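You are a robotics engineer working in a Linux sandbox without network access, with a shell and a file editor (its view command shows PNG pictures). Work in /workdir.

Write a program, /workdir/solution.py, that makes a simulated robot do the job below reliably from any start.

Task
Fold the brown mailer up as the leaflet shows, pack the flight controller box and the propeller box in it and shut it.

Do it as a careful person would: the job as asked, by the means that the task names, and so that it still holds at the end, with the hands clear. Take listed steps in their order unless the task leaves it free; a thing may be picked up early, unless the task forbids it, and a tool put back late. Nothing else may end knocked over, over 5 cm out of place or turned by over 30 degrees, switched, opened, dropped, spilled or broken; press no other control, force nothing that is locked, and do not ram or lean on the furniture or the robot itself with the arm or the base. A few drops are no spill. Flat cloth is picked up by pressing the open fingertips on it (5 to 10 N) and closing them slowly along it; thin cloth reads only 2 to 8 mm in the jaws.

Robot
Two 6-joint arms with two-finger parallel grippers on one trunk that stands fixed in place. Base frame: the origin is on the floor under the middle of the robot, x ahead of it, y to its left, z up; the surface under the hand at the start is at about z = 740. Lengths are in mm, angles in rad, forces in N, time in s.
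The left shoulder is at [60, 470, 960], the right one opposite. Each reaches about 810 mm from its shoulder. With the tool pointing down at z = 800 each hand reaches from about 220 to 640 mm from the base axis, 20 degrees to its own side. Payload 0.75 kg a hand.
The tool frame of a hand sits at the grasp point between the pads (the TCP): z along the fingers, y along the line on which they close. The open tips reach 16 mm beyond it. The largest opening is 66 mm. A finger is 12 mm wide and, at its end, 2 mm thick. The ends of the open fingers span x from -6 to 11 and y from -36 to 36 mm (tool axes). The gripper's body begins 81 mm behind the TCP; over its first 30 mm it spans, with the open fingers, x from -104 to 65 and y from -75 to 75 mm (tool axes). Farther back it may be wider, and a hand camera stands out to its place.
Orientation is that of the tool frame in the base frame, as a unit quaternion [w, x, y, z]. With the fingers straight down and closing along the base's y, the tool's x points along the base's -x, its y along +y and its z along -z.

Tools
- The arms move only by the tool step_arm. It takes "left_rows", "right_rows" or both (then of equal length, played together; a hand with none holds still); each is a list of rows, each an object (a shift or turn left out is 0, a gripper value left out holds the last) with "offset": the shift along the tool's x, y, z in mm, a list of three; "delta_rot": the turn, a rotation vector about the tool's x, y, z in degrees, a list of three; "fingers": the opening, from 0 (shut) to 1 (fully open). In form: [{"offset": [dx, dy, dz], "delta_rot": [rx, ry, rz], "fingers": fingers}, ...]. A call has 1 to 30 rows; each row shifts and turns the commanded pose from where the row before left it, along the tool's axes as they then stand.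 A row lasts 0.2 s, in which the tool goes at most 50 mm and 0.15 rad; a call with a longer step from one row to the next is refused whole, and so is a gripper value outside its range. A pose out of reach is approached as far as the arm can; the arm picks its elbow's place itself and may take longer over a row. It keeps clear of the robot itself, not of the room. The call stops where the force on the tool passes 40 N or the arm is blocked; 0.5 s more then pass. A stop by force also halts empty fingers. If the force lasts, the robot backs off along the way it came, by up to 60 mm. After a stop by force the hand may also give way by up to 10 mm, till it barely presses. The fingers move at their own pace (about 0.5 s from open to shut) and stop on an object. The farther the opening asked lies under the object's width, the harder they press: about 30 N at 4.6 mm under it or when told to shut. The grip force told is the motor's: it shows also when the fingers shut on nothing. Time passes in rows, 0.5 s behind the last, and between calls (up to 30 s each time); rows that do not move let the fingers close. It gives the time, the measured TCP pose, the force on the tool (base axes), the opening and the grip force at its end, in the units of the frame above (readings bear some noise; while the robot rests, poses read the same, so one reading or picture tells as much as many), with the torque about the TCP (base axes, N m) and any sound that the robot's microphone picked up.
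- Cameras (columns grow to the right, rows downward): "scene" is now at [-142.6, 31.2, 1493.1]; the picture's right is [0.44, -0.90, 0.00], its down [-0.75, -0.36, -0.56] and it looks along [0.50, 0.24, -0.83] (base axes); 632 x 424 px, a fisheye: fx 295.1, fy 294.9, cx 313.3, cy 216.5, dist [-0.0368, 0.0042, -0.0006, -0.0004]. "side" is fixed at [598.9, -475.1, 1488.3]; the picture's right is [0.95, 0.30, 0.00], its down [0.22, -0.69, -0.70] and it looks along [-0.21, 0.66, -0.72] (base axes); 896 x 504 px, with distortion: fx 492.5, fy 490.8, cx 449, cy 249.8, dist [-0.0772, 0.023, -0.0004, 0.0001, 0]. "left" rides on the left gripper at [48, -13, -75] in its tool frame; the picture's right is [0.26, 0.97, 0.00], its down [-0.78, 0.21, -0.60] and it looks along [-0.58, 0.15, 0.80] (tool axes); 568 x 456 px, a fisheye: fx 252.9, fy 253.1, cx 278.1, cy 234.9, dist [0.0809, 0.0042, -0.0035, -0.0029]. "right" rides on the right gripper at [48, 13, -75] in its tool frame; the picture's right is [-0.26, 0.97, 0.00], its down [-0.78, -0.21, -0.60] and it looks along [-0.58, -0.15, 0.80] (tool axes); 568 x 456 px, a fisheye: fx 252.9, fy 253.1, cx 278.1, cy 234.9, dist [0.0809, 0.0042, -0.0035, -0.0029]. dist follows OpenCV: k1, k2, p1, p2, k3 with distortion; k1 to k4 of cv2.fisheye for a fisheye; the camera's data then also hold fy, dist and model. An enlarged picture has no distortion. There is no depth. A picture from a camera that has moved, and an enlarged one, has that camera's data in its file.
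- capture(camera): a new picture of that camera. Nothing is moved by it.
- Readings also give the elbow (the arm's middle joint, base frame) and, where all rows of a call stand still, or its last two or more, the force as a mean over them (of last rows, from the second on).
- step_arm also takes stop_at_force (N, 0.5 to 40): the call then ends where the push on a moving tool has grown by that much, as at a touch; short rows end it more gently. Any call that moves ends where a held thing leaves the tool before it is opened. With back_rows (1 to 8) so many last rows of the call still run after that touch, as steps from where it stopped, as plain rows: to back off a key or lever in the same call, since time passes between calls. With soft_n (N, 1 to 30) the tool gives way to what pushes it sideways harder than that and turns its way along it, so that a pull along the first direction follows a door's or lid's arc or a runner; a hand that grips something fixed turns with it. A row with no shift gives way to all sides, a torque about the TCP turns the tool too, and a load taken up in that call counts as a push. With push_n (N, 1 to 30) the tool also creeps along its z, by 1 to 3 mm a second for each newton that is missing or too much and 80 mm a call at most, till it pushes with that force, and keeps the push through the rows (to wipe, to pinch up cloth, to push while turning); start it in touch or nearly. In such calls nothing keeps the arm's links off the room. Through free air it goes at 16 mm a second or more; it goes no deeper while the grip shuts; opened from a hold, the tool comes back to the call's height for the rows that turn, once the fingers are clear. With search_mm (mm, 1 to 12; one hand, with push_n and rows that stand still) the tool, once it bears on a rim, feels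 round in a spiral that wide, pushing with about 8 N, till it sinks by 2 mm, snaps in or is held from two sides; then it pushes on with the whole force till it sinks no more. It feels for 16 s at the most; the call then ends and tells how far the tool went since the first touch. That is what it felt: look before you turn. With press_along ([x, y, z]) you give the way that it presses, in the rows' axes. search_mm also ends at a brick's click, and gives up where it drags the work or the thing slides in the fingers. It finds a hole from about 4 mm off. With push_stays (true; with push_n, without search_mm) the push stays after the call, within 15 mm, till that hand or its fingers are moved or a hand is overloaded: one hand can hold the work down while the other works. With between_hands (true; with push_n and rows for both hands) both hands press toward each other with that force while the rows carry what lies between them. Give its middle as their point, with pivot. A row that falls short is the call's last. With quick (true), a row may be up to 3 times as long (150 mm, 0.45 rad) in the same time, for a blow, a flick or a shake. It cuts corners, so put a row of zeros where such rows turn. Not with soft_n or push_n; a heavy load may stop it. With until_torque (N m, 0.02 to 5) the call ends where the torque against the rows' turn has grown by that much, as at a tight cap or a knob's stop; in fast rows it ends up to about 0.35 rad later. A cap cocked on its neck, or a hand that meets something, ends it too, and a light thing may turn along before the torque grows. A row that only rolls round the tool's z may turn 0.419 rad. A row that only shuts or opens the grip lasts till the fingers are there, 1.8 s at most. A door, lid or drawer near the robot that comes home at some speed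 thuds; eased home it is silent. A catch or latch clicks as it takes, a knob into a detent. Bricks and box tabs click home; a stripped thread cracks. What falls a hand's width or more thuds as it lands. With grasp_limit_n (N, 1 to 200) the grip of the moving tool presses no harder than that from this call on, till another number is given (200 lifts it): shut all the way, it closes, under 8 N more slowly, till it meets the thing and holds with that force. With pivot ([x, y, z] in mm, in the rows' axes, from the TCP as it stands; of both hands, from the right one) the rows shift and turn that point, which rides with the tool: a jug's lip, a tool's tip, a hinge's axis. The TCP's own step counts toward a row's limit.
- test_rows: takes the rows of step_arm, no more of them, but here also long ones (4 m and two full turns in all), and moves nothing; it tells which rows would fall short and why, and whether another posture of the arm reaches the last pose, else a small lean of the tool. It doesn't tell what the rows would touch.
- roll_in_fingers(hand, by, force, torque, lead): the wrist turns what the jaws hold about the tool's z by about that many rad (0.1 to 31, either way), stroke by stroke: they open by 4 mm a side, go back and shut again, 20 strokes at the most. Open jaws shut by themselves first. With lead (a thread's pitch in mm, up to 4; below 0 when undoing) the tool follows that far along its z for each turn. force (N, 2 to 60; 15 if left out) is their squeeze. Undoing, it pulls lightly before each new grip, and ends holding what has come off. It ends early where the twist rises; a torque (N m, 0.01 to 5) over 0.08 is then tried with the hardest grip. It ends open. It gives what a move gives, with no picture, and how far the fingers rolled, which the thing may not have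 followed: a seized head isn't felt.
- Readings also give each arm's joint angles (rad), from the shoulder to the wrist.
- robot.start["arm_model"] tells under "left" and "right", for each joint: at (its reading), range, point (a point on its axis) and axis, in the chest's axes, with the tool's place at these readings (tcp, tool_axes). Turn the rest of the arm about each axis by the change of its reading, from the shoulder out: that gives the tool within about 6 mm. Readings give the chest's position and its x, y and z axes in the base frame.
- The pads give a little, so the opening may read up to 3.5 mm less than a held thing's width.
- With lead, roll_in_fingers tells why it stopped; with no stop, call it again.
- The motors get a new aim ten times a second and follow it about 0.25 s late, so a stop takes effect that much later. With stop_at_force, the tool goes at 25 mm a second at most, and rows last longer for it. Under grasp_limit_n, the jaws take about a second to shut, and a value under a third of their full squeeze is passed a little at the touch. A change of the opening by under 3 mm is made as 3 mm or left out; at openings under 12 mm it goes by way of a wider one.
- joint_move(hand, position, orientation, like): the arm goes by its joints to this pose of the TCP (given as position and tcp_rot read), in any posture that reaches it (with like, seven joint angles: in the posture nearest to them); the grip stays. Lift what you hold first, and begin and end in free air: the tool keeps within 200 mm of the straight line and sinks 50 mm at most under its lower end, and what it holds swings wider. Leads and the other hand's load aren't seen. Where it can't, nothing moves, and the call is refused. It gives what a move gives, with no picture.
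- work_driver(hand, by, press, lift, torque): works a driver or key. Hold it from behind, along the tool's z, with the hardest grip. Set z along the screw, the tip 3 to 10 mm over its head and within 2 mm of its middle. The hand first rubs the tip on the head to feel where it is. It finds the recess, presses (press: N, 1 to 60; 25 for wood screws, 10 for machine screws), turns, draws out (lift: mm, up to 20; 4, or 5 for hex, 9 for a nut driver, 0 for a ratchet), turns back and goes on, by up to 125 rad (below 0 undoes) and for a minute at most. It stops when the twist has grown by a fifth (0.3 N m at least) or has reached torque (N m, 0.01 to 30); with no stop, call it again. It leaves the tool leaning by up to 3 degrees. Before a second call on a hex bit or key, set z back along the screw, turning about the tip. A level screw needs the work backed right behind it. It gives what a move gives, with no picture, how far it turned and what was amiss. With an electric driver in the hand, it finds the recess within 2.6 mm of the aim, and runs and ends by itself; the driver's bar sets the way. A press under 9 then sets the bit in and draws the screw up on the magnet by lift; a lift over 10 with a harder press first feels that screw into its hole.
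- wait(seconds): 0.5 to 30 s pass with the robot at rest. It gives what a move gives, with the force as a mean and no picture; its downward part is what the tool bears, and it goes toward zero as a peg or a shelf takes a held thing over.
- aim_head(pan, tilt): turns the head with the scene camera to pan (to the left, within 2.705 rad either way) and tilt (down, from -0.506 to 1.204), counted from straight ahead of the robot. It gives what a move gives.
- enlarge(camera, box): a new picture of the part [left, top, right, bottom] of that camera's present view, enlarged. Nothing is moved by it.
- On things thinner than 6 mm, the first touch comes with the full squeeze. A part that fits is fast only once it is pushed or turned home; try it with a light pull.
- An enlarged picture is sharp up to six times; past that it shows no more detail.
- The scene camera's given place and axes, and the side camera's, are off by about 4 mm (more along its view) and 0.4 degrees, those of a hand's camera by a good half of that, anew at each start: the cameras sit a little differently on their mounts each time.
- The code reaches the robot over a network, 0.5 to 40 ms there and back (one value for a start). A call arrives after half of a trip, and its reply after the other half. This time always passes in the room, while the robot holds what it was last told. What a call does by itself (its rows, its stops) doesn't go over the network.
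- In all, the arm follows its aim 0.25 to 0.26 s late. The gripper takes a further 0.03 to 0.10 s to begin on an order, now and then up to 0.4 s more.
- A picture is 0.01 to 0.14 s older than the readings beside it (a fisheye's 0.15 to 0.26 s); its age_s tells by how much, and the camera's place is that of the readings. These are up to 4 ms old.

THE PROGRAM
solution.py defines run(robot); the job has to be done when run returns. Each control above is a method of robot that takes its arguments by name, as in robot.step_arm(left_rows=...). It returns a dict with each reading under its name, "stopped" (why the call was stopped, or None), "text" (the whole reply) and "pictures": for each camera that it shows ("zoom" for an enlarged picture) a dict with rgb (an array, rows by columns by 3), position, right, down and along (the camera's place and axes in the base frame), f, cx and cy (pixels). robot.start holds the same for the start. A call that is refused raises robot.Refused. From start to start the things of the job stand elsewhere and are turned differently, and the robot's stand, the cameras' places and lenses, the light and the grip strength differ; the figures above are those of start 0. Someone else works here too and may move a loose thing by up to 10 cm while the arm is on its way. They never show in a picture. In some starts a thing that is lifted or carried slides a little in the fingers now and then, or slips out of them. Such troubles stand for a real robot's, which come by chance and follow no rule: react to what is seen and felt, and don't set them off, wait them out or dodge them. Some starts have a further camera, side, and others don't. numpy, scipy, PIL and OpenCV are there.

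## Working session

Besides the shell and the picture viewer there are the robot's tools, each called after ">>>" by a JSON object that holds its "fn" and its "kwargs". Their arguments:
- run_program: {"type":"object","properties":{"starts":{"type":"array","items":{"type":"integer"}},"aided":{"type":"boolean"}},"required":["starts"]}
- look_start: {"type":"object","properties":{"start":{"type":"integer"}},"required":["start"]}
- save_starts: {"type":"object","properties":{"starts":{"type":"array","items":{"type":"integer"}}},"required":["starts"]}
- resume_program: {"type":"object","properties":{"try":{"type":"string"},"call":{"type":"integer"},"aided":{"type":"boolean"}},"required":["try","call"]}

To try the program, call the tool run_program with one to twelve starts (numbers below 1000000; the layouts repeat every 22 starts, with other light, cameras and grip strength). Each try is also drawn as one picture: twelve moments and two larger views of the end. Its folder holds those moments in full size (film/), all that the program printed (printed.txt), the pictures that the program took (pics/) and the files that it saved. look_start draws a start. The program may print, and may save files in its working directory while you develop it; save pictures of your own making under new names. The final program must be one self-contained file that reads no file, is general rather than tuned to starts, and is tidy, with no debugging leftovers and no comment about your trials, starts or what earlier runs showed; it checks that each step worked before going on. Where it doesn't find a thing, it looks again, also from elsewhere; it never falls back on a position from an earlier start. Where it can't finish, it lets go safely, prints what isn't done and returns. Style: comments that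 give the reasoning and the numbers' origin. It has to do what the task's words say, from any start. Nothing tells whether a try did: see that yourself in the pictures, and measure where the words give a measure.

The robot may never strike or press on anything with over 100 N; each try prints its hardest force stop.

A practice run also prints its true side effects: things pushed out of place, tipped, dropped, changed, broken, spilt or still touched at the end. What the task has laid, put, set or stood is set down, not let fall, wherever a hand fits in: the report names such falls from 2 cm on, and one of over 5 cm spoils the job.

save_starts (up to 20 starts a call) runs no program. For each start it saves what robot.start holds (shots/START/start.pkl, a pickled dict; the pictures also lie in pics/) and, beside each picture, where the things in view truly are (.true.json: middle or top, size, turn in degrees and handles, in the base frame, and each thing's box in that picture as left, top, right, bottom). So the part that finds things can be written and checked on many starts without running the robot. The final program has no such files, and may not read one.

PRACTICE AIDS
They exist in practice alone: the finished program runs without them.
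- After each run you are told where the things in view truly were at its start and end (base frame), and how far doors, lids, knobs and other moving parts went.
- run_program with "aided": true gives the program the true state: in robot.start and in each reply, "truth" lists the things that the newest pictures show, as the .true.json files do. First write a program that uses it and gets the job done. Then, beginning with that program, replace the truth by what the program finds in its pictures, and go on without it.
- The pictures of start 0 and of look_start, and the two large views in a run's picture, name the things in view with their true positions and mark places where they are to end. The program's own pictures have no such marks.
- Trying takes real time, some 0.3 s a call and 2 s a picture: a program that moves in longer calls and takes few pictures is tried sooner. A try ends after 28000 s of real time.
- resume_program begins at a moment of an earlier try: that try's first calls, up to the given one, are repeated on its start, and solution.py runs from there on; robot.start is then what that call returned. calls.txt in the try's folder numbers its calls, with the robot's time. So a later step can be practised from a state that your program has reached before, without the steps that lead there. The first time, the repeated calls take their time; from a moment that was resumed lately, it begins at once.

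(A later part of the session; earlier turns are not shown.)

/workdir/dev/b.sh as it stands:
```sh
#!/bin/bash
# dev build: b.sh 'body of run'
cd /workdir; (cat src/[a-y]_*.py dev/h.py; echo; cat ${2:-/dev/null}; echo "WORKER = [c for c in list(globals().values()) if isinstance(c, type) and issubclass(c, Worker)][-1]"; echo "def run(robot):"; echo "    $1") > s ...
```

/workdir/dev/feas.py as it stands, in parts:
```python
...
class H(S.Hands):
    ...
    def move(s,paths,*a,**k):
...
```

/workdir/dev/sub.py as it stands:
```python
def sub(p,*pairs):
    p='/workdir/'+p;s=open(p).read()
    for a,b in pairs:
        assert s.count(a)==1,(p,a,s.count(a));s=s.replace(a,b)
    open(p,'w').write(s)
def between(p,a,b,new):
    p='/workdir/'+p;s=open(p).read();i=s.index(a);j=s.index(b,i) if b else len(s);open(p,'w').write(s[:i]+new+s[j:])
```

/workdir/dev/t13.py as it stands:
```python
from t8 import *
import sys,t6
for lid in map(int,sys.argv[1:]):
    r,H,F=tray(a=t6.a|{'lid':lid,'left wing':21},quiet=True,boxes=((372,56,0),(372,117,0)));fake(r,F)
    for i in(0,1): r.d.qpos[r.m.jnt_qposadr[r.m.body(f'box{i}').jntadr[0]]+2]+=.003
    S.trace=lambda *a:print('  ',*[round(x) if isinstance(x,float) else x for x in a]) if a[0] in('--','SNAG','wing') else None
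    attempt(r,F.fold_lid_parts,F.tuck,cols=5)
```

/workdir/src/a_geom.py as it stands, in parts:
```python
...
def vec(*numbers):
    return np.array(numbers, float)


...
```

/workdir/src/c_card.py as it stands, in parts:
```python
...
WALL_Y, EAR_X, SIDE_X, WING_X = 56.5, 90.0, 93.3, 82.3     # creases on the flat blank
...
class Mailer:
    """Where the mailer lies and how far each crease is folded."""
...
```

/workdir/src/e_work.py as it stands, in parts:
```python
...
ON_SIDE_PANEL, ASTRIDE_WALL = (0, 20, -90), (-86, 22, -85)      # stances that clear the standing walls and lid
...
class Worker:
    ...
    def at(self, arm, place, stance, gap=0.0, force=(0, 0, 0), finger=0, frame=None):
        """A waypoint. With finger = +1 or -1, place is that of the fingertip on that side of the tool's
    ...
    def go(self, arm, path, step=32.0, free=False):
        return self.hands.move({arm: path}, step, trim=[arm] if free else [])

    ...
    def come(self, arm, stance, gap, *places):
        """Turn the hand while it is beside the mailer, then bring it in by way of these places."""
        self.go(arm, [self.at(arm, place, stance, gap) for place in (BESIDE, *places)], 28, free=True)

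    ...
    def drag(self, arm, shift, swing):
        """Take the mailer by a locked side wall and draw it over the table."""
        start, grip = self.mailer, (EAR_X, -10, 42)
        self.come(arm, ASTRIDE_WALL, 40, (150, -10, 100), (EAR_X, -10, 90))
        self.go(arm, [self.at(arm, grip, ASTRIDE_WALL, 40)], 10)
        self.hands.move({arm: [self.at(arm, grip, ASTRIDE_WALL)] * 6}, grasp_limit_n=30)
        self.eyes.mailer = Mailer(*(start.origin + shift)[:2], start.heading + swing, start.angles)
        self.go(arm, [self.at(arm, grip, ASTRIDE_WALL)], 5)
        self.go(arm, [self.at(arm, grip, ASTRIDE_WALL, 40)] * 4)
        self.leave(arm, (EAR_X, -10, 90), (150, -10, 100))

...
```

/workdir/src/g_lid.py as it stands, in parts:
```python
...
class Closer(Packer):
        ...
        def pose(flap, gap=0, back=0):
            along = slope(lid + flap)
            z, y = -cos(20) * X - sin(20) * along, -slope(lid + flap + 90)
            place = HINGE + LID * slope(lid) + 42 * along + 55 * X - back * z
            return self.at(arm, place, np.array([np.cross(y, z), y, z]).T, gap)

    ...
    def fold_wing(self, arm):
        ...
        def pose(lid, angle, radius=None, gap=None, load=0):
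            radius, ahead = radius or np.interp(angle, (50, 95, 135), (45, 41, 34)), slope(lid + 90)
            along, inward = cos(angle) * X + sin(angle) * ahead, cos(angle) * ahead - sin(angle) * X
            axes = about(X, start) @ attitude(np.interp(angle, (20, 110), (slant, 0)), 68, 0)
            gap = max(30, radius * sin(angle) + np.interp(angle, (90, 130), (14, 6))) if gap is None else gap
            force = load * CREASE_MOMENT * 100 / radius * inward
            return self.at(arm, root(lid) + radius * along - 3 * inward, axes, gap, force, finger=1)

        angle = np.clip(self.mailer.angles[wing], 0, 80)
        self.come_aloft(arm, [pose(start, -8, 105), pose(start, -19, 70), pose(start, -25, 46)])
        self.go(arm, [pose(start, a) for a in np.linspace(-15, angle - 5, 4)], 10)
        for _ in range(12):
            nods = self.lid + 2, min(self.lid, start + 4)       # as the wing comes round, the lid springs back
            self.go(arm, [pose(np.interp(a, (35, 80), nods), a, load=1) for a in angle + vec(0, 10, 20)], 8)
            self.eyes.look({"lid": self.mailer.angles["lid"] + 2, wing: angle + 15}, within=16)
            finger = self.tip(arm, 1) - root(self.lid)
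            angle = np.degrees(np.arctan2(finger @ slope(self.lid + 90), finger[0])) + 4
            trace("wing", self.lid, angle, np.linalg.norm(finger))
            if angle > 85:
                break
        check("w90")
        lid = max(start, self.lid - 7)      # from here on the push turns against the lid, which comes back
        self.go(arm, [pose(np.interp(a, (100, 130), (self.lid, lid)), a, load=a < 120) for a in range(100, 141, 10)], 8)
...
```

```bash
cd /workdir/dev; python3 - <<'E'
from sub import *
sub('src/g_lid.py',('''            nods = self.lid + 2, min(self.lid, start + 4)       # as the wing comes round, the lid springs back
            self.go(arm, [pose(np.interp(a, (35, 80), nods), a, load=1) for a in angle + vec(0, 10, 20)], 8)
''','''            self.go(arm, [pose(self.lid + np.interp(a, (35, 70), (2, -3)), a, load=1) for a in angle + vec(0, 10, 20)], 8)
'''),("np.interp(angle, (50, 95, 135), (45, 41, 34))","np.interp(angle, (35, 65, 95, 135), (45, 37, 38, 34))"))
sub('src/e_work.py',('''        start, grip = self.mailer, (EAR_X, -10, 42)
        self.come(arm, ASTRIDE_WALL, 40, (150, -10, 100), (EAR_X, -10, 90))
        self.go(arm, [self.at(arm, grip, ASTRIDE_WALL, 40)], 10)
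        self.hands.move({arm: [self.at(arm, grip, ASTRIDE_WALL)] * 6}, grasp_limit_n=30)
        self.eyes.mailer = Mailer(*(start.origin + shift)[:2], start.heading + swing, start.angles)
        self.go(arm, [self.at(arm, grip, ASTRIDE_WALL)], 5)
        self.go(arm, [self.at(arm, grip, ASTRIDE_WALL, 40)] * 4)
''','''        start, grip, stance = self.mailer, (EAR_X, -10, 42), (-90, 22, -90)
        self.come(arm, stance, 40, (150, -10, 100), (EAR_X, -10, 90))
        self.go(arm, [self.at(arm, grip, stance, 40)], 10)
        self.hands.move({arm: [self.at(arm, grip, stance)] * 6}, grasp_limit_n=30)
        self.eyes.mailer = Mailer(*(start.origin + shift)[:2], start.heading + swing, start.angles)
        self.go(arm, [self.at(arm, grip, stance)], 5)
        self.go(arm, [self.at(arm, grip, stance, 40)] * 4)
'''))
E
python3 feas.py drag | cut -c1-150; cd ..; for k in 0 1 3 5 7 9 12 13 14 16 19 20; do echo "--- $k"; sed -n '1,/== stage make_room/p' runs/050_start$k/log.txt | grep '^box\|^look\|SNAG\|^calib\|^-- ' | awk '/^box/{printf "%s%s%s%s ", substr($2,1,1),$4,$5,$6; next} /^look/{printf "L%s%s%s ",$3,$4,$5;next} /^calib/{printf "C%s ",$2;next} /^--/{printf "| ";next} {printf "%s ", substr($0,1,60)}'; echo; done | cut -c1-420
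```

```text
== drag 7
x358  40/ 51  44/ 44  50/ 32 | 38/ 51  43/ 44  49/ 32 | 35/ 51  41/ 44  47/ 32 |
x372  40/ 65  44/ 58  49/ 46 | 38/ 65  43/ 58  48/ 46 | 36/ 65  41/ 58  46/ 46 |
x385  41/ 78  44/ 71  49/ 59 | 38/ 78  43/ 71  47/ 59 | 36/ 78  41/ 71  46/ 59 |
--- 0
C0.82 | f[541.-116. L[330.467.1]-87.37 f[541.-116. | f[570.-125. L[330.267.2]-87.37 L[372.85.7]-89.69 | p[361.430.740.] L[372.185.4]-89.71 p[365.431.740.] | p[397.505.740.] | f[570.-125. 
--- 1
C0.82 | f[400.-134. L[409.887.8]-27.85 f[399.-134. | f[569.-124. L[409.987.8]-27.86 L[369.590.6]-52.45 L[359.891.] L[359.884.2]-79.19 L[368.587.1]-82.69 L[365.89.7]-86.91 L[368.91.9]-87.89 | p[315.432.740.] L[368.191.8]-87.88 p[318.433.740.] | p[396.504.740.] | f[568.-124. 
--- 3
C0.81 | f[450.-176. L[394.8134.4]-87.91 f[451.-176. | f[566.-126. L[394.8134.4]-87.91 L[382.92.4]-89.13 L[381.588.6]-89.37 L[376.783.3]-89.98 | p[402.494.740.] L[376.483.4]-89.98 p[401.492.740.] | p[398.508.740.] | f[566.-126. 
--- 5
C0.81 | f[316.-116. L[361.3214.8]-66.83 f[318.-116. SNAG stopped in row 7 (right hand): the held thing left the  | f[401.-118. L[361.3214.8]-66.84 f[402.-119. | f[567.-126. L[361.3214.8]-66.83 L[363.6138.8]-84.28 L[370.599.7]-86.25 L[375.92.3]-87.66 | p[318.502.740.] L[375.192.3]-87.64 p[319.501.740.] | p[399.506.740.] | f[567.-126. 
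--- 7
C0.8 | f[505.-127. L[338.3159.8]-92.29 f[506.-126. | f[562.-125. L[338.2159.8]-92.29 L[373.696.6]-88.79 L[377.895.5]-89.45 L[380.190.1]-90.04 L[378.987.2]-90.42 | p[359.486.740.] L[378.887.3]-90.43 p[356.483.740.] | p[400.508.740.] | f[562.-125. 
--- 9
C0.81 | f[393.-66.740.] L[387.5179.7]-46.34 f[392.-67.740.] | f[567.-125. L[387.5179.8]-46.33 L[364.4103.8]-68.92 L[358.589.] L[364.488.] L[371.287.2]-86.71 L[376.888.4]-86.67 L[372.89.8]-88.83 | p[313.446.740.] L[372.189.8]-88.82 p[311.445.740.] | p[400.508.740.] | f[567.-125. 
--- 12
C0.8 | f[318.-165. L[397.7171.] f[317.-164. | f[570.-124. L[397.6171.1]-132.78 L[386.199.5]-107.2 L[382.686.6]-93.18 L[379.683.9]-91.23 | p[377.422.740.] L[379.884.1]-91.25 p[374.420.740.] | p[403.509.740.] | f[570.-124. 
--- 13
C0.82 | f[400.-141. L[352.6112.3]-110.96 f[402.-141. | f[567.-125. L[352.8112.3]-110.95 L[372.884.9]-91.65 | p[338.384.740.] L[372.884.9]-91.65 p[337.383.740.] | p[399.505.740.] | f[567.-125. 
--- 14
C0.79 | f[302.-108. L[328.150.1]-61.84 f[303.-108. | f[568.-126. L[328.150.1]-61.84 L[340.395.2]-74.42 L[354.289.9]-80.14 L[365.788.2]-84.68 L[374.784.5]-86.39 L[366.85.4]-89.05 | p[367.507.740.] L[366.85.3]-89.07 p[367.504.740.] | p[398.505.740.] | f[568.-126. 
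--- 16
C0.85 | f[294.-167. L[372.277.3]-61.0 f[295.-167. | f[570.-124. L[372.277.3]-61.0 L[361.686.6]-84.3 L[368.687.3]-86.17 L[374.792.3]-86.63 L[373.784.] | p[344.464.740.] L[373.783.9]-89.0 p[345.464.740.] | p[400.505.740.] | f[570.-124. 
--- 19
C0.83 | f[399.-167. L[335.2112.3]-120.71 f[400.-167. | f[564.-135. L[335.2112.3]-120.72 L[361.483.1]-98.59 L[366.277.4]-93.39 L[370.779.1]-92.01 | p[332.379.740.] L[370.779.] p[330.378.740.] | p[401.506.740.] | f[564.-135. 
--- 20
C0.81 | f[350.-108. L[406.1250.8]-167.26 f[352.-109. | f[566.-125. L[406.250.9]-167.25 L[402.9184.4]-144.94 L[396.2126.8]-125.57 L[383.192.3]-100.14 L[377.281.8]-92.09 | p[353.466.740.] L[377.81.7]-92.07 p[353.466.740.] | p[397.505.740.] | f[565.-129. 
```

```bash
cd /workdir; dev/b.sh "Dev(robot,3300).do('survey','make_room','raise_walls','fold_ears','roll_sides','pack_both','fold_lid_parts','shut')"; cd dev; timeout 400 python3 t13.py -25 2>&1 | grep 'wing \|SNAG\|ERR\|rror' | cut -c1-200 | head -30
```

```text
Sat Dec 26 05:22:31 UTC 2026
[135] t32 M(374,80,-92) tilt0 lid=-24 flap=133 LW=5 RW=-0 | hits left f~flap 41.4, right f~box0 10.8, left f~left wing 1.3 | NEAR 
[flap] t47 M(374,80,-92) tilt0 lid=-24 flap=80 LW=21 RW=-0 | hits left f~flap 30.5, left f~left wing 1.4, right f~box0 10.4 | NEAR 
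   wing -22 39 42
   wing -21 58 37
   wing -21 78 35
   wing -22 99 35
[w90] t59 M(374,80,-92) tilt0 lid=-20 flap=80 LW=99 RW=-0 | hits right f~box0 10.5, left f~left wing 3.3 | NEAR 
[w140] t60 M(374,80,-92) tilt0 lid=-27 flap=80 LW=129 RW=-0 | hits left f~left wing 3.5, right f~box0 10.5, left f~lid 2.0 | NEAR 
[wing] t68 M(374,80,-92) tilt0 lid=-20 flap=80 LW=98 RW=-0 | hits left f~lid 52.1, left f~left wing 57.9, right f~box0 10.5 | NEAR 
   wing -5 1 43
   wing -2 19 45
   wing -3 45 46
   wing -7 73 42
   wing -11 95 41
[w90] t97 M(374,80,-92) tilt0 lid=-9 flap=80 LW=98 RW=94 | hits right f~box0 10.5, left f~box1 16.3, right f~right wing 3.6 | NEAR left fisheye~left wing 10
[w140] t99 M(374,80,-92) tilt0 lid=-17 flap=80 LW=98 RW=133 | hits right f~right wing 3.4, left f~box1 10.1, right f~lid 2.1 | NEAR left fisheye~left wing 11
[wing] t106 M(374,80,-92) tilt0 lid=-9 flap=80 LW=98 RW=98 | hits right f~right wing 108.0, left f~box1 10.4, right f~lid 97.5 | NEAR left fisheye~left wing 0
[over] t123 M(374,80,-92) tilt0 lid=-8 flap=80 LW=98 RW=98 | hits left f~box1 10.4, left f~lid 0.1 | NEAR left fisheye~left wing 0
```

>>> {"fn": "run_program", "kwargs": {"starts": [2,4,6,8,10,11,15,17,18,21,27,31], "aided": true}}

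```text
start 2: the program ran to its end; ended at 1081 s after 525 calls; force stops 0; side effects: none; picture: runs/052_start2/film.png
truly, at the start (base frame, mm): brown mailer middle [376.0, 186.0, 741.0], turned -94.0 degrees; flight controller box middle [406.0, -139.0, 749.0], turned 172.0 degrees; brown mailer inside top [380.0, 186.0, 743.0], turned -94.0 degrees; propeller box middle [543.0, 394.0, 749.0], turned -69.0 degrees; brown mailer left inner wall middle [391.0, 380.0, 741.0], turned to 0.0 degrees (shut 90.0, open 0.0); brown mailer left wall top middle [388.0, 346.0, 741.0], turned to 0.0 degrees (shut 90.0, open 0.0); brown mailer right inner wall middle [361.0, -7.0, 741.0], turned to 0.0 degrees (shut 90.0, open 0.0); brown mailer right wall top middle [363.0, 27.0, 741.0], turned to 0.0 degrees (shut 90.0, open 0.0); brown mailer left outer wall middle [385.0, 311.0, 741.0], turned to -0.0 degrees (shut 90.0, open 0.0); brown mailer right front ear middle [280.0, 79.0, 741.0], turned to -0.0 degrees (shut 90.0, open 0.0); brown mailer right outer wall middle [366.0, 62.0, 741.0], turned to -0.0 degrees (shut 90.0, open 0.0); brown mailer left front ear middle [298.0, 308.0, 741.0], turned to -0.0 degrees (shut 90.0, open 0.0); brown mailer left back ear middle [471.0, 294.0, 741.0], turned to 0.0 degrees (shut 90.0, open 0.0); brown mailer right back ear middle [453.0, 65.0, 741.0], turned to 0.0 degrees (shut 90.0, open 0.0); brown mailer front wall middle [288.0, 193.0, 741.0], turned to 0.0 degrees (shut 90.0, open 0.0); brown mailer left lid wing middle [558.0, 278.0, 741.0], turned to 0.0 degrees (shut 90.0, open 0.0)
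truly, at the end (base frame, mm): brown mailer middle [387.0, 58.0, 741.0], turned -94.0 degrees; flight controller box middle [382.0, 27.0, 752.0], turned 176.0 degrees; brown mailer inside top [391.0, 58.0, 743.0], turned -94.0 degrees; propeller box middle [388.0, 96.0, 752.0], turned 177.0 degrees; small red pack middle [298.0, -295.0, 749.0], turned -87.0 degrees; small white pack middle [298.0, -347.0, 749.0], turned -94.0 degrees; small blue pack middle [378.0, -295.0, 749.0], turned -92.0 degrees; small red pack middle [378.0, -347.0, 749.0], turned -93.0 degrees; small blue pack middle [298.0, -243.0, 749.0], turned -88.0 degrees; small white pack middle [378.0, -243.0, 749.0], turned -86.0 degrees; pack caddy middle [501.0, -295.0, 745.0], turned -90.0 degrees; brown mailer right wall top middle [382.0, -32.0, 805.0], turned to 80.7 degrees (shut 90.0, open 0.0); brown mailer right outer wall middle [382.0, -35.0, 773.0], turned to 89.6 degrees (shut 90.0, open 0.0); brown mailer right inner wall middle [382.0, -28.0, 775.0], turned to 98.6 degrees (shut 90.0, open 0.0); brown mailer right lid wing middle [383.0, -21.0, 779.0], turned to 96.3 degrees (shut 90.0, open 0.0); brown mailer right back ear middle [413.0, -34.0, 771.0], turned to 89.5 degrees (shut 90.0, open 0.0)
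truly, parts that move: brown mailer left inner wall turns from 90 (shut) to 0 (open) degrees: 0 at the start, 0 to 108.3 on the way, 98.9 at the end; brown mailer left wall top turns from 90 (shut) to 0 (open) degrees: 0 at the start, 0 to 97.8 on the way, 80.4 at the end; brown mailer right inner wall turns from 90 (shut) to 0 (open) degrees: 0 at the start, 0 to 111.8 on the way, 98.6 at the end; brown mailer right wall top turns from 90 (shut) to 0 (open) degrees: 0 at the start, -0.3 to 98.8 on the way, 80.7 at the end; brown mailer left outer wall turns from 90 (shut) to 0 (open) degrees: -0 at the start, -1.5 to 90.5 on the way, 89.6 at the end; brown mailer right front ear turns from 90 (shut) to 0 (open) degrees: -0 at the start, -40.7 to 172 on the way, 89.5 at the end; brown mailer right outer wall turns from 90 (shut) to 0 (open) degrees: -0 at the start, -0.1 to 90.5 on the way, 89.6 at the end; brown mailer left front ear turns from 90 (shut) to 0 (open) degrees: -0 at the start, -35 to 172 on the way, 89.5 at the end

start 4: the program ran to its end; ended at 1074 s after 504 calls; force stops 0; side effects: none; picture: runs/052_start4/film.png
truly, at the start (base frame, mm): brown mailer middle [362.0, 172.0, 741.0], turned -64.0 degrees; flight controller box middle [419.0, -143.0, 749.0], turned 70.0 degrees; brown mailer inside top [365.0, 174.0, 743.0], turned -64.0 degrees; propeller box middle [406.0, 508.0, 749.0], turned -49.0 degrees; brown mailer left back ear middle [390.0, 313.0, 741.0], turned to 0.0 degrees (shut 90.0, open 0.0); brown mailer left wall top middle [292.0, 316.0, 741.0], turned to 0.0 degrees (shut 90.0, open 0.0); brown mailer left outer wall middle [308.0, 284.0, 741.0], turned to -0.0 degrees (shut 90.0, open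 0.0); brown mailer left inner wall middle [278.0, 347.0, 741.0], turned to 0.0 degrees (shut 90.0, open 0.0); brown mailer left lid wing middle [474.0, 342.0, 741.0], turned to 0.0 degrees (shut 90.0, open 0.0); brown mailer left front ear middle [234.0, 238.0, 741.0], turned to -0.0 degrees (shut 90.0, open 0.0); brown mailer back wall middle [441.0, 210.0, 741.0], turned to -0.0 degrees (shut 90.0, open 0.0); brown mailer right front ear middle [333.0, 31.0, 741.0], turned to -0.0 degrees (shut 90.0, open 0.0); brown mailer lid middle [519.0, 247.0, 741.0], turned to -0.0 degrees (shut 90.0, open 0.0); brown mailer front wall middle [283.0, 134.0, 741.0], turned to 0.0 degrees (shut 90.0, open 0.0); brown mailer right outer wall middle [416.0, 59.0, 741.0], turned to -0.0 degrees (shut 90.0, open 0.0); brown mailer right wall top middle [431.0, 28.0, 741.0], turned to 0.0 degrees (shut 90.0, open 0.0)
truly, at the end (base frame, mm): brown mailer middle [374.0, 68.0, 741.0], turned -94.0 degrees; flight controller box middle [372.0, 37.0, 752.0], turned -5.0 degrees; brown mailer inside top [378.0, 68.0, 743.0], turned -94.0 degrees; propeller box middle [379.0, 103.0, 752.0], turned 174.0 degrees; small red pack middle [298.0, -295.0, 749.0], turned -87.0 degrees; small white pack middle [298.0, -347.0, 749.0], turned -94.0 degrees; small blue pack middle [378.0, -295.0, 749.0], turned -92.0 degrees; small red pack middle [378.0, -347.0, 749.0], turned -93.0 degrees; small blue pack middle [298.0, -243.0, 749.0], turned -88.0 degrees; small white pack middle [378.0, -243.0, 749.0], turned -86.0 degrees; pack caddy middle [501.0, -295.0, 745.0], turned -90.0 degrees; brown mailer right wall top middle [367.0, -22.0, 805.0], turned to 80.9 degrees (shut 90.0, open 0.0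); brown mailer right outer wall middle [367.0, -25.0, 773.0], turned to 89.6 degrees (shut 90.0, open 0.0); brown mailer right inner wall middle [368.0, -18.0, 775.0], turned to 98.4 degrees (shut 90.0, open 0.0); brown mailer right back ear middle [398.0, -24.0, 771.0], turned to 89.5 degrees (shut 90.0, open 0.0); brown mailer right lid wing middle [369.0, -12.0, 779.0], turned to 95.0 degrees (shut 90.0, open 0.0)
truly, parts that move: brown mailer left back ear turns from 90 (shut) to 0 (open) degrees: 0 at the start, -74.6 to 169.5 on the way, 89.5 at the end; brown mailer left wall top turns from 90 (shut) to 0 (open) degrees: 0 at the start, 0 to 87.4 on the way, 79.1 at the end; brown mailer left outer wall turns from 90 (shut) to 0 (open) degrees: -0 at the start, -2 to 90.5 on the way, 89.7 at the end; brown mailer left inner wall turns from 90 (shut) to 0 (open) degrees: 0 at the start, -0.1 to 111.2 on the way, 100.1 at the end; brown mailer left lid wing turns from 90 (shut) to 0 (open) degrees: 0 at the start, -13.6 to 172 on the way, 95.1 at the end; brown mailer left front ear turns from 90 (shut) to 0 (open) degrees: -0 at the start, -39.3 to 172 on the way, 89.5 at the end; brown mailer back wall turns from 90 (shut) to 0 (open) degrees: -0 at the start, -0.1 to 159.9 on the way, 91.2 at the end; brown mailer right front ear turns from 90 (shut) to 0 (open) degrees: -0 at the start, -41 to 172 on the way, 89.5 at the end
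moving the propeller box: the propeller box is not in the fingers

start 6: the program ran to its end; ended at 968 s after 449 calls; force stops 0; side effects: none; picture: runs/052_start6/film.png
truly, at the start (base frame, mm): brown mailer middle [368.0, 106.0, 741.0], turned -114.0 degrees; flight controller box middle [422.0, -150.0, 749.0], turned 59.0 degrees; brown mailer inside top [371.0, 104.0, 743.0], turned -114.0 degrees; propeller box middle [417.0, 437.0, 749.0], turned -55.0 degrees; brown mailer right wall top middle [303.0, -41.0, 742.0], turned to -0.0 degrees (shut 90.0, open 0.0); brown mailer right outer wall middle [317.0, -9.0, 742.0], turned to -0.0 degrees (shut 90.0, open 0.0); brown mailer right inner wall middle [289.0, -72.0, 742.0], turned to -0.0 degrees (shut 90.0, open 0.0); brown mailer right front ear middle [242.0, 35.0, 742.0], turned to -0.0 degrees (shut 90.0, open 0.0); brown mailer right back ear middle [400.0, -35.0, 741.0], turned to 0.0 degrees (shut 90.0, open 0.0); brown mailer front wall middle [287.0, 141.0, 742.0], turned to 0.0 degrees (shut 90.0, open 0.0); brown mailer back wall middle [448.0, 70.0, 741.0], turned to 0.0 degrees (shut 90.0, open 0.0); brown mailer right lid wing middle [485.0, -61.0, 742.0], turned to 0.0 degrees (shut 90.0, open 0.0); small blue pack middle [248.0, -243.0, 749.0], turned -88.0 degrees; small white pack middle [328.0, -243.0, 749.0], turned -86.0 degrees; brown mailer lid middle [527.0, 35.0, 742.0], turned to 0.0 degrees (shut 90.0, open 0.0); brown mailer left front ear middle [335.0, 246.0, 742.0], turned to -0.0 degrees (shut 90.0, open 0.0)
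truly, at the end (base frame, mm): brown mailer middle [350.0, 50.0, 741.0], turned -92.0 degrees; flight controller box middle [348.0, 20.0, 752.0], turned -2.0 degrees; brown mailer inside top [354.0, 50.0, 743.0], turned -92.0 degrees; propeller box middle [353.0, 86.0, 752.0], turned 179.0 degrees; small red pack middle [328.0, -347.0, 749.0], turned -93.0 degrees; small blue pack middle [328.0, -295.0, 749.0], turned -92.0 degrees; small white pack middle [248.0, -347.0, 749.0], turned -94.0 degrees; small red pack middle [248.0, -295.0, 749.0], turned -87.0 degrees; small white pack middle [328.0, -243.0, 749.0], turned -86.0 degrees; small blue pack middle [248.0, -243.0, 749.0], turned -88.0 degrees; pack caddy middle [451.0, -295.0, 745.0], turned -90.0 degrees; brown mailer right lid wing middle [412.0, -31.0, 864.0], turned to 98.3 degrees (shut 90.0, open 0.0); brown mailer right wall top middle [347.0, -40.0, 805.0], turned to 80.7 degrees (shut 90.0, open 0.0); brown mailer right outer wall middle [347.0, -43.0, 773.0], turned to 89.6 degrees (shut 90.0, open 0.0); brown mailer right front ear middle [315.0, -39.0, 772.0], turned to 89.5 degrees (shut 90.0, open 0.0); brown mailer right inner wall middle [347.0, -36.0, 775.0], turned to 98.6 degrees (shut 90.0, open 0.0)
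truly, parts that move: brown mailer right wall top turns from 90 (shut) to 0 (open) degrees: -0 at the start, -0 to 98 on the way, 80.7 at the end; brown mailer right outer wall turns from 90 (shut) to 0 (open) degrees: -0 at the start, -0.1 to 90.4 on the way, 89.6 at the end; brown mailer right inner wall turns from 90 (shut) to 0 (open) degrees: -0 at the start, -0.1 to 111.4 on the way, 98.6 at the end; brown mailer right front ear turns from 90 (shut) to 0 (open) degrees: -0 at the start, -40.1 to 172 on the way, 89.5 at the end; brown mailer right back ear turns from 90 (shut) to 0 (open) degrees: 0 at the start, -74.2 to 165.1 on the way, 89.5 at the end; brown mailer front wall turns from 90 (shut) to 0 (open) degrees: 0 at the start, 0 to 149.8 on the way, 89.7 at the end; brown mailer back wall turns from 90 (shut) to 0 (open) degrees: 0 at the start, -0.1 to 159.8 on the way, 90.3 at the end; brown mailer right lid wing turns from 90 (shut) to 0 (open) degrees: 0 at the start, 0 to 172 on the way, 98.3 at the end

start 8: the program ran to its end; ended at 1061 s after 485 calls; force stops 0; side effects: none; picture: runs/052_start8/film.png
truly, at the start (base frame, mm): brown mailer middle [355.0, 134.0, 741.0], turned -79.0 degrees; flight controller box middle [349.0, -163.0, 749.0], turned 75.0 degrees; brown mailer inside top [359.0, 135.0, 743.0], turned -79.0 degrees; propeller box middle [530.0, 399.0, 749.0], turned -17.0 degrees; brown mailer left back ear middle [419.0, 263.0, 741.0], turned to 0.0 degrees (shut 90.0, open 0.0); brown mailer left lid wing middle [507.0, 270.0, 741.0], turned to 0.0 degrees (shut 90.0, open 0.0); brown mailer left inner wall middle [319.0, 325.0, 741.0], turned to 0.0 degrees (shut 90.0, open 0.0);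 brown mailer left wall top middle [325.0, 291.0, 741.0], turned to 0.0 degrees (shut 90.0, open 0.0); brown mailer right front ear middle [291.0, 5.0, 741.0], turned to -0.0 degrees (shut 90.0, open 0.0); brown mailer left outer wall middle [332.0, 257.0, 741.0], turned to -0.0 degrees (shut 90.0, open 0.0); brown mailer right wall top middle [384.0, -23.0, 741.0], turned to 0.0 degrees (shut 90.0, open 0.0); brown mailer right inner wall middle [391.0, -57.0, 741.0], turned to 0.0 degrees (shut 90.0, open 0.0); brown mailer right outer wall middle [378.0, 11.0, 741.0], turned to -0.0 degrees (shut 90.0, open 0.0); brown mailer front wall middle [269.0, 118.0, 741.0], turned to 0.0 degrees (shut 90.0, open 0.0); brown mailer lid middle [526.0, 166.0, 741.0], turned to -0.0 degrees (shut 90.0, open 0.0); brown mailer back wall middle [441.0, 150.0, 741.0], turned to -0.0 degrees (shut 90.0, open 0.0)
truly, at the end (base frame, mm): brown mailer middle [364.0, 66.0, 741.0], turned -91.0 degrees; flight controller box middle [364.0, 37.0, 752.0], turned 0.0 degrees; brown mailer inside top [368.0, 66.0, 743.0], turned -91.0 degrees; propeller box middle [365.0, 101.0, 752.0], turned -1.0 degrees; small red pack middle [298.0, -295.0, 749.0], turned -87.0 degrees; small white pack middle [298.0, -347.0, 749.0], turned -94.0 degrees; small blue pack middle [378.0, -295.0, 749.0], turned -92.0 degrees; small red pack middle [378.0, -347.0, 749.0], turned -93.0 degrees; small blue pack middle [298.0, -243.0, 749.0], turned -88.0 degrees; small white pack middle [378.0, -243.0, 749.0], turned -86.0 degrees; pack caddy middle [501.0, -295.0, 745.0], turned -90.0 degrees; brown mailer right wall top middle [363.0, -24.0, 805.0], turned to 81.9 degrees (shut 90.0, open 0.0); brown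 mailer right outer wall middle [363.0, -27.0, 773.0], turned to 89.6 degrees (shut 90.0, open 0.0); brown mailer right front ear middle [331.0, -23.0, 772.0], turned to 89.5 degrees (shut 90.0, open 0.0); brown mailer right inner wall middle [363.0, -20.0, 774.0], turned to 97.3 degrees (shut 90.0, open 0.0); brown mailer right lid wing middle [364.0, -13.0, 779.0], turned to 95.3 degrees (shut 90.0, open 0.0)
truly, parts that move: brown mailer left back ear turns from 90 (shut) to 0 (open) degrees: 0 at the start, -74.6 to 172 on the way, 89.5 at the end; brown mailer left lid wing turns from 90 (shut) to 0 (open) degrees: 0 at the start, -8.1 to 172 on the way, 95.5 at the end; brown mailer left inner wall turns from 90 (shut) to 0 (open) degrees: 0 at the start, 0 to 111.7 on the way, 98.5 at the end; brown mailer left wall top turns from 90 (shut) to 0 (open) degrees: 0 at the start, -0.2 to 97.8 on the way, 80.8 at the end; brown mailer right front ear turns from 90 (shut) to 0 (open) degrees: -0 at the start, -40.9 to 172 on the way, 89.5 at the end; brown mailer left outer wall turns from 90 (shut) to 0 (open) degrees: -0 at the start, -2.3 to 90.5 on the way, 89.6 at the end; brown mailer right wall top turns from 90 (shut) to 0 (open) degrees: 0 at the start, 0 to 98.9 on the way, 81.9 at the end; brown mailer right inner wall turns from 90 (shut) to 0 (open) degrees: 0 at the start, 0 to 102.7 on the way, 97.3 at the end

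start 10: the program ran to its end; ended at 930 s after 431 calls; force stops 0; side effects: none; picture: runs/052_start10/film.png
truly, at the start (base frame, mm): brown mailer middle [332.0, 104.0, 741.0], turned -94.0 degrees; flight controller box middle [411.0, -163.0, 749.0], turned 106.0 degrees; brown mailer inside top [336.0, 103.0, 743.0], turned -94.0 degrees; propeller box middle [289.0, 433.0, 749.0], turned -72.0 degrees; brown mailer right outer wall middle [323.0, -21.0, 741.0], turned to -0.0 degrees (shut 90.0, open 0.0); brown mailer right front ear middle [237.0, -4.0, 741.0], turned to -0.0 degrees (shut 90.0, open 0.0); brown mailer right wall top middle [320.0, -56.0, 741.0], turned to 0.0 degrees (shut 90.0, open 0.0); brown mailer right inner wall middle [318.0, -90.0, 741.0], turned to 0.0 degrees (shut 90.0, open 0.0); brown mailer front wall middle [245.0, 110.0, 741.0], turned to -0.0 degrees (shut 90.0, open 0.0); brown mailer right back ear middle [410.0, -17.0, 741.0], turned to 0.0 degrees (shut 90.0, open 0.0); brown mailer back wall middle [420.0, 97.0, 741.0], turned to -0.0 degrees (shut 90.0, open 0.0); brown mailer right lid wing middle [499.0, -14.0, 741.0], turned to 0.0 degrees (shut 90.0, open 0.0); brown mailer left front ear middle [254.0, 225.0, 741.0], turned to -0.0 degrees (shut 90.0, open 0.0); small blue pack middle [298.0, -243.0, 749.0], turned -88.0 degrees; brown mailer left outer wall middle [341.0, 228.0, 741.0], turned to -0.0 degrees (shut 90.0, open 0.0); brown mailer lid middle [506.0, 91.0, 741.0], turned to -0.0 degrees (shut 90.0, open 0.0)
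truly, at the end (base frame, mm): brown mailer middle [366.0, 45.0, 741.0], turned -96.0 degrees; flight controller box middle [361.0, 18.0, 752.0], turned 174.0 degrees; brown mailer inside top [370.0, 44.0, 743.0], turned -96.0 degrees; propeller box middle [369.0, 80.0, 752.0], turned 172.0 degrees; small red pack middle [298.0, -295.0, 749.0], turned -87.0 degrees; small white pack middle [298.0, -347.0, 749.0], turned -94.0 degrees; small blue pack middle [378.0, -295.0, 749.0], turned -92.0 degrees; small red pack middle [378.0, -347.0, 749.0], turned -93.0 degrees; small blue pack middle [298.0, -243.0, 749.0], turned -88.0 degrees; small white pack middle [378.0, -243.0, 749.0], turned -86.0 degrees; pack caddy middle [501.0, -295.0, 745.0], turned -90.0 degrees; brown mailer right wall top middle [356.0, -45.0, 805.0], turned to 82.1 degrees (shut 90.0, open 0.0); brown mailer right outer wall middle [355.0, -48.0, 773.0], turned to 89.6 degrees (shut 90.0, open 0.0); brown mailer right inner wall middle [356.0, -41.0, 774.0], turned to 97.2 degrees (shut 90.0, open 0.0); brown mailer right back ear middle [386.0, -48.0, 771.0], turned to 89.5 degrees (shut 90.0, open 0.0); brown mailer right lid wing middle [358.0, -34.0, 779.0], turned to 95.5 degrees (shut 90.0, open 0.0)
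truly, parts that move: brown mailer right outer wall turns from 90 (shut) to 0 (open) degrees: -0 at the start, -0.1 to 90.5 on the way, 89.6 at the end; brown mailer right front ear turns from 90 (shut) to 0 (open) degrees: -0 at the start, -35.2 to 172 on the way, 89.5 at the end; brown mailer right wall top turns from 90 (shut) to 0 (open) degrees: 0 at the start, 0 to 98.8 on the way, 82.1 at the end; brown mailer right inner wall turns from 90 (shut) to 0 (open) degrees: 0 at the start, 0 to 110.8 on the way, 97.2 at the end; brown mailer front wall turns from 90 (shut) to 0 (open) degrees: -0 at the start, -0 to 148.8 on the way, 89.3 at the end; brown mailer right back ear turns from 90 (shut) to 0 (open) degrees: 0 at the start, -71 to 170.7 on the way, 89.5 at the end; brown mailer back wall turns from 90 (shut) to 0 (open) degrees: -0 at the start, -0.1 to 158.8 on the way, 91.1 at the end; brown mailer right lid wing turns from 90 (shut) to 0 (open) degrees: 0 at the start, 0 to 172 on the way, 95.5 at the end

start 11: the program ran to its end; ended at 343 s after 181 calls; force stops 0; side effects: none; picture: runs/052_start11/film.png
truly, at the start (base frame, mm): brown mailer middle [361.0, 127.0, 741.0], turned -120.0 degrees; flight controller box middle [368.0, -125.0, 749.0], turned 122.0 degrees; brown mailer inside top [365.0, 125.0, 743.0], turned -120.0 degrees; propeller box middle [300.0, 499.0, 749.0], turned 129.0 degrees; brown mailer right wall top middle [281.0, -11.0, 741.0], turned to 0.0 degrees (shut 90.0, open 0.0); brown mailer right outer wall middle [298.0, 19.0, 741.0], turned to -0.0 degrees (shut 90.0, open 0.0); brown mailer right inner wall middle [263.0, -41.0, 741.0], turned to 0.0 degrees (shut 90.0, open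 0.0); brown mailer right front ear middle [229.0, 71.0, 741.0], turned to -0.0 degrees (shut 90.0, open 0.0); brown mailer right back ear middle [378.0, -16.0, 741.0], turned to 0.0 degrees (shut 90.0, open 0.0); brown mailer front wall middle [286.0, 171.0, 741.0], turned to 0.0 degrees (shut 90.0, open 0.0); brown mailer back wall middle [437.0, 82.0, 741.0], turned to -0.0 degrees (shut 90.0, open 0.0); brown mailer right lid wing middle [459.0, -53.0, 741.0], turned to 0.0 degrees (shut 90.0, open 0.0); brown mailer lid middle [512.0, 38.0, 741.0], turned to -0.0 degrees (shut 90.0, open 0.0); small blue pack middle [298.0, -243.0, 749.0], turned -88.0 degrees; small white pack middle [378.0, -243.0, 749.0], turned -86.0 degrees; brown mailer left inner wall middle [460.0, 294.0, 741.0], turned to 0.0 degrees (shut 90.0, open 0.0)
truly, at the end (base frame, mm): brown mailer middle [376.0, 81.0, 742.0], turned -90.0 degrees; flight controller box middle [574.0, -127.0, 749.0], turned -179.0 degrees; brown mailer inside top [380.0, 81.0, 743.0], turned -90.0 degrees; propeller box middle [401.0, 502.0, 749.0], turned 57.0 degrees; small white pack middle [298.0, -347.0, 749.0], turned -94.0 degrees; small red pack middle [298.0, -295.0, 749.0], turned -87.0 degrees; small red pack middle [378.0, -347.0, 749.0], turned -93.0 degrees; small blue pack middle [378.0, -295.0, 749.0], turned -92.0 degrees; small blue pack middle [298.0, -243.0, 749.0], turned -88.0 degrees; small white pack middle [378.0, -243.0, 749.0], turned -86.0 degrees; pack caddy middle [501.0, -295.0, 745.0], turned -90.0 degrees; brown mailer right inner wall middle [375.0, -114.0, 742.0], turned to -0.0 degrees (shut 90.0, open 0.0); brown mailer left inner wall middle [378.0, 275.0, 742.0],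 turned to -0.0 degrees (shut 90.0, open 0.0); brown mailer right wall top middle [376.0, -79.0, 742.0], turned to 0.2 degrees (shut 90.0, open 0.0); brown mailer left wall top middle [377.0, 240.0, 742.0], turned to 1.0 degrees (shut 90.0, open 0.0); brown mailer right outer wall middle [376.0, -44.0, 741.0], turned to -0.0 degrees (shut 90.0, open 0.0)
truly, parts that move: brown mailer right wall top turns from 90 (shut) to 0 (open) degrees: 0 at the start, 0 to 0.2 on the way, 0.2 at the end; brown mailer right outer wall turns from 90 (shut) to 0 (open) degrees: -0 at the start, -0 to 0.4 on the way, -0 at the end; brown mailer right inner wall turns from 90 (shut) to 0 (open) degrees: 0 at the start, 0 to 0 on the way, -0 at the end; brown mailer right front ear turns from 90 (shut) to 0 (open) degrees: -0 at the start, -0 to -0 on the way, 0 at the end; brown mailer right back ear turns from 90 (shut) to 0 (open) degrees: 0 at the start, 0 to 0.2 on the way, 0.2 at the end; brown mailer front wall turns from 90 (shut) to 0 (open) degrees: 0 at the start, 0 to 0.2 on the way, 0.2 at the end; brown mailer back wall turns from 90 (shut) to 0 (open) degrees: -0 at the start, -0.1 to 90.7 on the way, 36.6 at the end; brown mailer right lid wing turns from 90 (shut) to 0 (open) degrees: 0 at the start, 0 to 0.4 on the way, 0.4 at the end
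moving the flight controller box: a finger has come down on top of the flight controller box
raising the back wall: the holding hand did not come down on the card
raising the back wall: the holding hand did not come down on the card
raising the back wall: the holding hand did not come down on the card

start 15: the program ran to its end; ended at 928 s after 432 calls; force stops 0; side effects: none; picture: runs/052_start15/film.png
truly, at the start (base frame, mm): brown mailer middle [373.0, 161.0, 741.0], turned -71.0 degrees; flight controller box middle [300.0, -116.0, 749.0], turned -42.0 degrees; brown mailer inside top [376.0, 162.0, 743.0], turned -71.0 degrees; propeller box middle [361.0, 454.0, 749.0], turned -14.0 degrees; brown mailer left inner wall middle [310.0, 345.0, 741.0], turned to 0.0 degrees (shut 90.0, open 0.0); brown mailer left wall top middle [321.0, 312.0, 741.0], turned to 0.0 degrees (shut 90.0, open 0.0); brown mailer left back ear middle [417.0, 298.0, 741.0], turned to 0.0 degrees (shut 90.0, open 0.0); brown mailer left outer wall middle [332.0, 279.0, 741.0], turned to -0.0 degrees (shut 90.0, open 0.0); brown mailer left lid wing middle [504.0, 317.0, 741.0], turned to 0.0 degrees (shut 90.0, open 0.0); brown mailer right front ear middle [328.0, 24.0, 741.0], turned to -0.0 degrees (shut 90.0, open 0.0); brown mailer front wall middle [290.0, 133.0, 741.0], turned to 0.0 degrees (shut 90.0, open 0.0); brown mailer right outer wall middle [413.0, 43.0, 741.0], turned to -0.0 degrees (shut 90.0, open 0.0); brown mailer left front ear middle [253.0, 242.0, 741.0], turned to -0.0 degrees (shut 90.0, open 0.0); brown mailer right wall top middle [424.0, 10.0, 741.0], turned to 0.0 degrees (shut 90.0, open 0.0); brown mailer right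 inner wall middle [436.0, -22.0, 741.0], turned to 0.0 degrees (shut 90.0, open 0.0); small blue pack middle [298.0, -193.0, 749.0], turned -88.0 degrees
truly, at the end (base frame, mm): brown mailer middle [388.0, 61.0, 741.0], turned -92.0 degrees; flight controller box middle [384.0, 32.0, 752.0], turned 177.0 degrees; brown mailer inside top [392.0, 61.0, 743.0], turned -92.0 degrees; propeller box middle [389.0, 97.0, 752.0], turned 176.0 degrees; small white pack middle [298.0, -297.0, 749.0], turned -94.0 degrees; small red pack middle [378.0, -297.0, 749.0], turned -93.0 degrees; small red pack middle [298.0, -245.0, 749.0], turned -87.0 degrees; small blue pack middle [378.0, -245.0, 749.0], turned -92.0 degrees; small blue pack middle [298.0, -193.0, 749.0], turned -88.0 degrees; small white pack middle [378.0, -190.0, 749.0], turned -85.0 degrees; pack caddy middle [501.0, -245.0, 745.0], turned -90.0 degrees; brown mailer right wall top middle [384.0, -29.0, 805.0], turned to 81.3 degrees (shut 90.0, open 0.0); brown mailer right outer wall middle [384.0, -33.0, 773.0], turned to 89.6 degrees (shut 90.0, open 0.0); brown mailer right inner wall middle [384.0, -26.0, 775.0], turned to 98.0 degrees (shut 90.0, open 0.0); brown mailer right lid wing middle [386.0, -19.0, 779.0], turned to 96.2 degrees (shut 90.0, open 0.0); brown mailer right back ear middle [415.0, -30.0, 771.0], turned to 89.5 degrees (shut 90.0, open 0.0)
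truly, parts that move: brown mailer left inner wall turns from 90 (shut) to 0 (open) degrees: 0 at the start, 0 to 110.1 on the way, 98.3 at the end; brown mailer left wall top turns from 90 (shut) to 0 (open) degrees: 0 at the start, 0 to 97.8 on the way, 81 at the end; brown mailer left back ear turns from 90 (shut) to 0 (open) degrees: 0 at the start, -73.1 to 170.8 on the way, 89.5 at the end; brown mailer left outer wall turns from 90 (shut) to 0 (open) degrees: -0 at the start, -2 to 90.5 on the way, 89.6 at the end; brown mailer left lid wing turns from 90 (shut) to 0 (open) degrees: 0 at the start, -26.2 to 172 on the way, 97.8 at the end; brown mailer right front ear turns from 90 (shut) to 0 (open) degrees: -0 at the start, -42.7 to 172 on the way, 89.5 at the end; brown mailer front wall turns from 90 (shut) to 0 (open) degrees: 0 at the start, 0 to 150.5 on the way, 89.2 at the end; brown mailer right outer wall turns from 90 (shut) to 0 (open) degrees: -0 at the start, -0.1 to 90.4 on the way, 89.6 at the end

start 17: the program ran to its end; ended at 704 s after 327 calls; force stops 0; side effects: none; picture: runs/052_start17/film.png
truly, at the start (base frame, mm): brown mailer middle [360.0, 110.0, 741.0], turned -112.0 degrees; flight controller box middle [398.0, -146.0, 749.0], turned 117.0 degrees; brown mailer inside top [363.0, 109.0, 743.0], turned -112.0 degrees; propeller box middle [283.0, 364.0, 749.0], turned -66.0 degrees; brown mailer right wall top middle [300.0, -38.0, 741.0], turned to 0.0 degrees (shut 90.0, open 0.0); brown mailer right outer wall middle [313.0, -6.0, 741.0], turned to -0.0 degrees (shut 90.0, open 0.0); brown mailer right inner wall middle [287.0, -70.0, 741.0], turned to 0.0 degrees (shut 90.0, open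 0.0); brown mailer right front ear middle [236.0, 36.0, 741.0], turned to -0.0 degrees (shut 90.0, open 0.0); brown mailer right back ear middle [397.0, -29.0, 741.0], turned to 0.0 degrees (shut 90.0, open 0.0); brown mailer left inner wall middle [432.0, 290.0, 741.0], turned to 0.0 degrees (shut 90.0, open 0.0); brown mailer left wall top middle [419.0, 259.0, 741.0], turned to 0.0 degrees (shut 90.0, open 0.0); brown mailer left outer wall middle [406.0, 226.0, 741.0], turned to -0.0 degrees (shut 90.0, open 0.0); brown mailer front wall middle [278.0, 143.0, 741.0], turned to 0.0 degrees (shut 90.0, open 0.0); brown mailer back wall middle [441.0, 77.0, 741.0], turned to -0.0 degrees (shut 90.0, open 0.0); brown mailer left front ear middle [322.0, 249.0, 741.0], turned to -0.0 degrees (shut 90.0, open 0.0); brown mailer left back ear middle [483.0, 185.0, 741.0], turned to 0.0 degrees (shut 90.0, open 0.0)
truly, at the end (base frame, mm): brown mailer middle [372.0, 82.0, 741.0], turned -90.0 degrees; flight controller box middle [563.0, -121.0, 749.0], turned -180.0 degrees; brown mailer inside top [376.0, 82.0, 743.0], turned -90.0 degrees; propeller box middle [393.0, 506.0, 749.0], turned -124.0 degrees; brown mailer right inner wall middle [372.0, -113.0, 742.0], turned to -0.1 degrees (shut 90.0, open 0.0); brown mailer left inner wall middle [372.0, 276.0, 742.0], turned to -0.0 degrees (shut 90.0, open 0.0); small white pack middle [378.0, -243.0, 749.0], turned -86.0 degrees; brown mailer right wall top middle [372.0, -78.0, 742.0], turned to 1.0 degrees (shut 90.0, open 0.0); brown mailer right lid wing middle [464.0, -24.0, 854.0], turned to 0.3 degrees (shut 90.0, open 0.0); brown mailer left wall top middle [372.0, 241.0, 742.0], turned to 0.7 degrees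 (shut 90.0, open 0.0); brown mailer left lid wing middle [457.0, 185.0, 857.0], turned to 21.9 degrees (shut 90.0, open 0.0); small blue pack middle [298.0, -243.0, 749.0], turned -88.0 degrees; brown mailer right outer wall middle [372.0, -43.0, 741.0], turned to -0.0 degrees (shut 90.0, open 0.0); brown mailer right back ear middle [411.0, -7.0, 777.0], turned to 92.6 degrees (shut 90.0, open 0.0); brown mailer left outer wall middle [372.0, 207.0, 742.0], turned to 0.0 degrees (shut 90.0, open 0.0); brown mailer right front ear middle [340.0, -6.0, 772.0], turned to 94.6 degrees (shut 90.0, open 0.0)
truly, parts that move: brown mailer right wall top turns from 90 (shut) to 0 (open) degrees: 0 at the start, 0 to 1 on the way, 1 at the end; brown mailer right outer wall turns from 90 (shut) to 0 (open) degrees: -0 at the start, -0.1 to 0.8 on the way, -0 at the end; brown mailer right inner wall turns from 90 (shut) to 0 (open) degrees: 0 at the start, -0.1 to 0 on the way, -0.1 at the end; brown mailer right front ear turns from 90 (shut) to 0 (open) degrees: -0 at the start, -38.1 to 172 on the way, 94.6 at the end; brown mailer right back ear turns from 90 (shut) to 0 (open) degrees: 0 at the start, -4.8 to 170.3 on the way, 92.6 at the end; brown mailer left inner wall turns from 90 (shut) to 0 (open) degrees: 0 at the start, 0 to 0.1 on the way, -0 at the end; brown mailer left wall top turns from 90 (shut) to 0 (open) degrees: 0 at the start, 0 to 1.2 on the way, 0.7 at the end; brown mailer left outer wall turns from 90 (shut) to 0 (open) degrees: -0 at the start, -1.4 to 0.3 on the way, 0 at the end
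raising the back wall: the holding hand did not come down on the card
raising the back wall: the holding hand did not come down on the card

start 18: the program ran to its end; ended at 1125 s after 530 calls; force stops 0; side effects: none; picture: runs/052_start18/film.png
truly, at the start (base frame, mm): brown mailer middle [399.0, 131.0, 741.0], turned -45.0 degrees; flight controller box middle [331.0, -158.0, 749.0], turned -141.0 degrees; brown mailer inside top [402.0, 134.0, 743.0], turned -45.0 degrees; propeller box middle [350.0, 441.0, 749.0], turned -125.0 degrees; brown mailer front wall middle [338.0, 69.0, 741.0], turned to 0.0 degrees (shut 90.0, open 0.0); brown mailer right front ear middle [420.0, -11.0, 741.0], turned to -0.0 degrees (shut 90.0, open 0.0); brown mailer left back ear middle [379.0, 274.0, 741.0], turned to 0.0 degrees (shut 90.0, open 0.0); brown mailer left front ear middle [257.0, 150.0, 741.0], turned to -0.0 degrees (shut 90.0, open 0.0); brown mailer left lid wing middle [448.0, 329.0, 741.0], turned to 0.0 degrees (shut 90.0, open 0.0); brown mailer left wall top middle [286.0, 244.0, 741.0], turned to 0.0 degrees (shut 90.0, open 0.0); brown mailer left outer wall middle [311.0, 219.0, 741.0], turned to -0.0 degrees (shut 90.0, open 0.0); brown mailer left inner wall middle [261.0, 268.0, 741.0], turned to 0.0 degrees (shut 90.0, open 0.0); brown mailer right outer wall middle [488.0, 43.0, 741.0], turned to -0.0 degrees (shut 90.0, open 0.0); brown mailer back wall middle [461.0, 194.0, 741.0], turned to -0.0 degrees (shut 90.0, open 0.0); brown mailer lid middle [522.0, 255.0, 741.0], turned to -0.0 degrees (shut 90.0, open 0.0); brown mailer right wall top middle [513.0, 18.0, 741.0], turned to 0.0 degrees (shut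 90.0, open 0.0)
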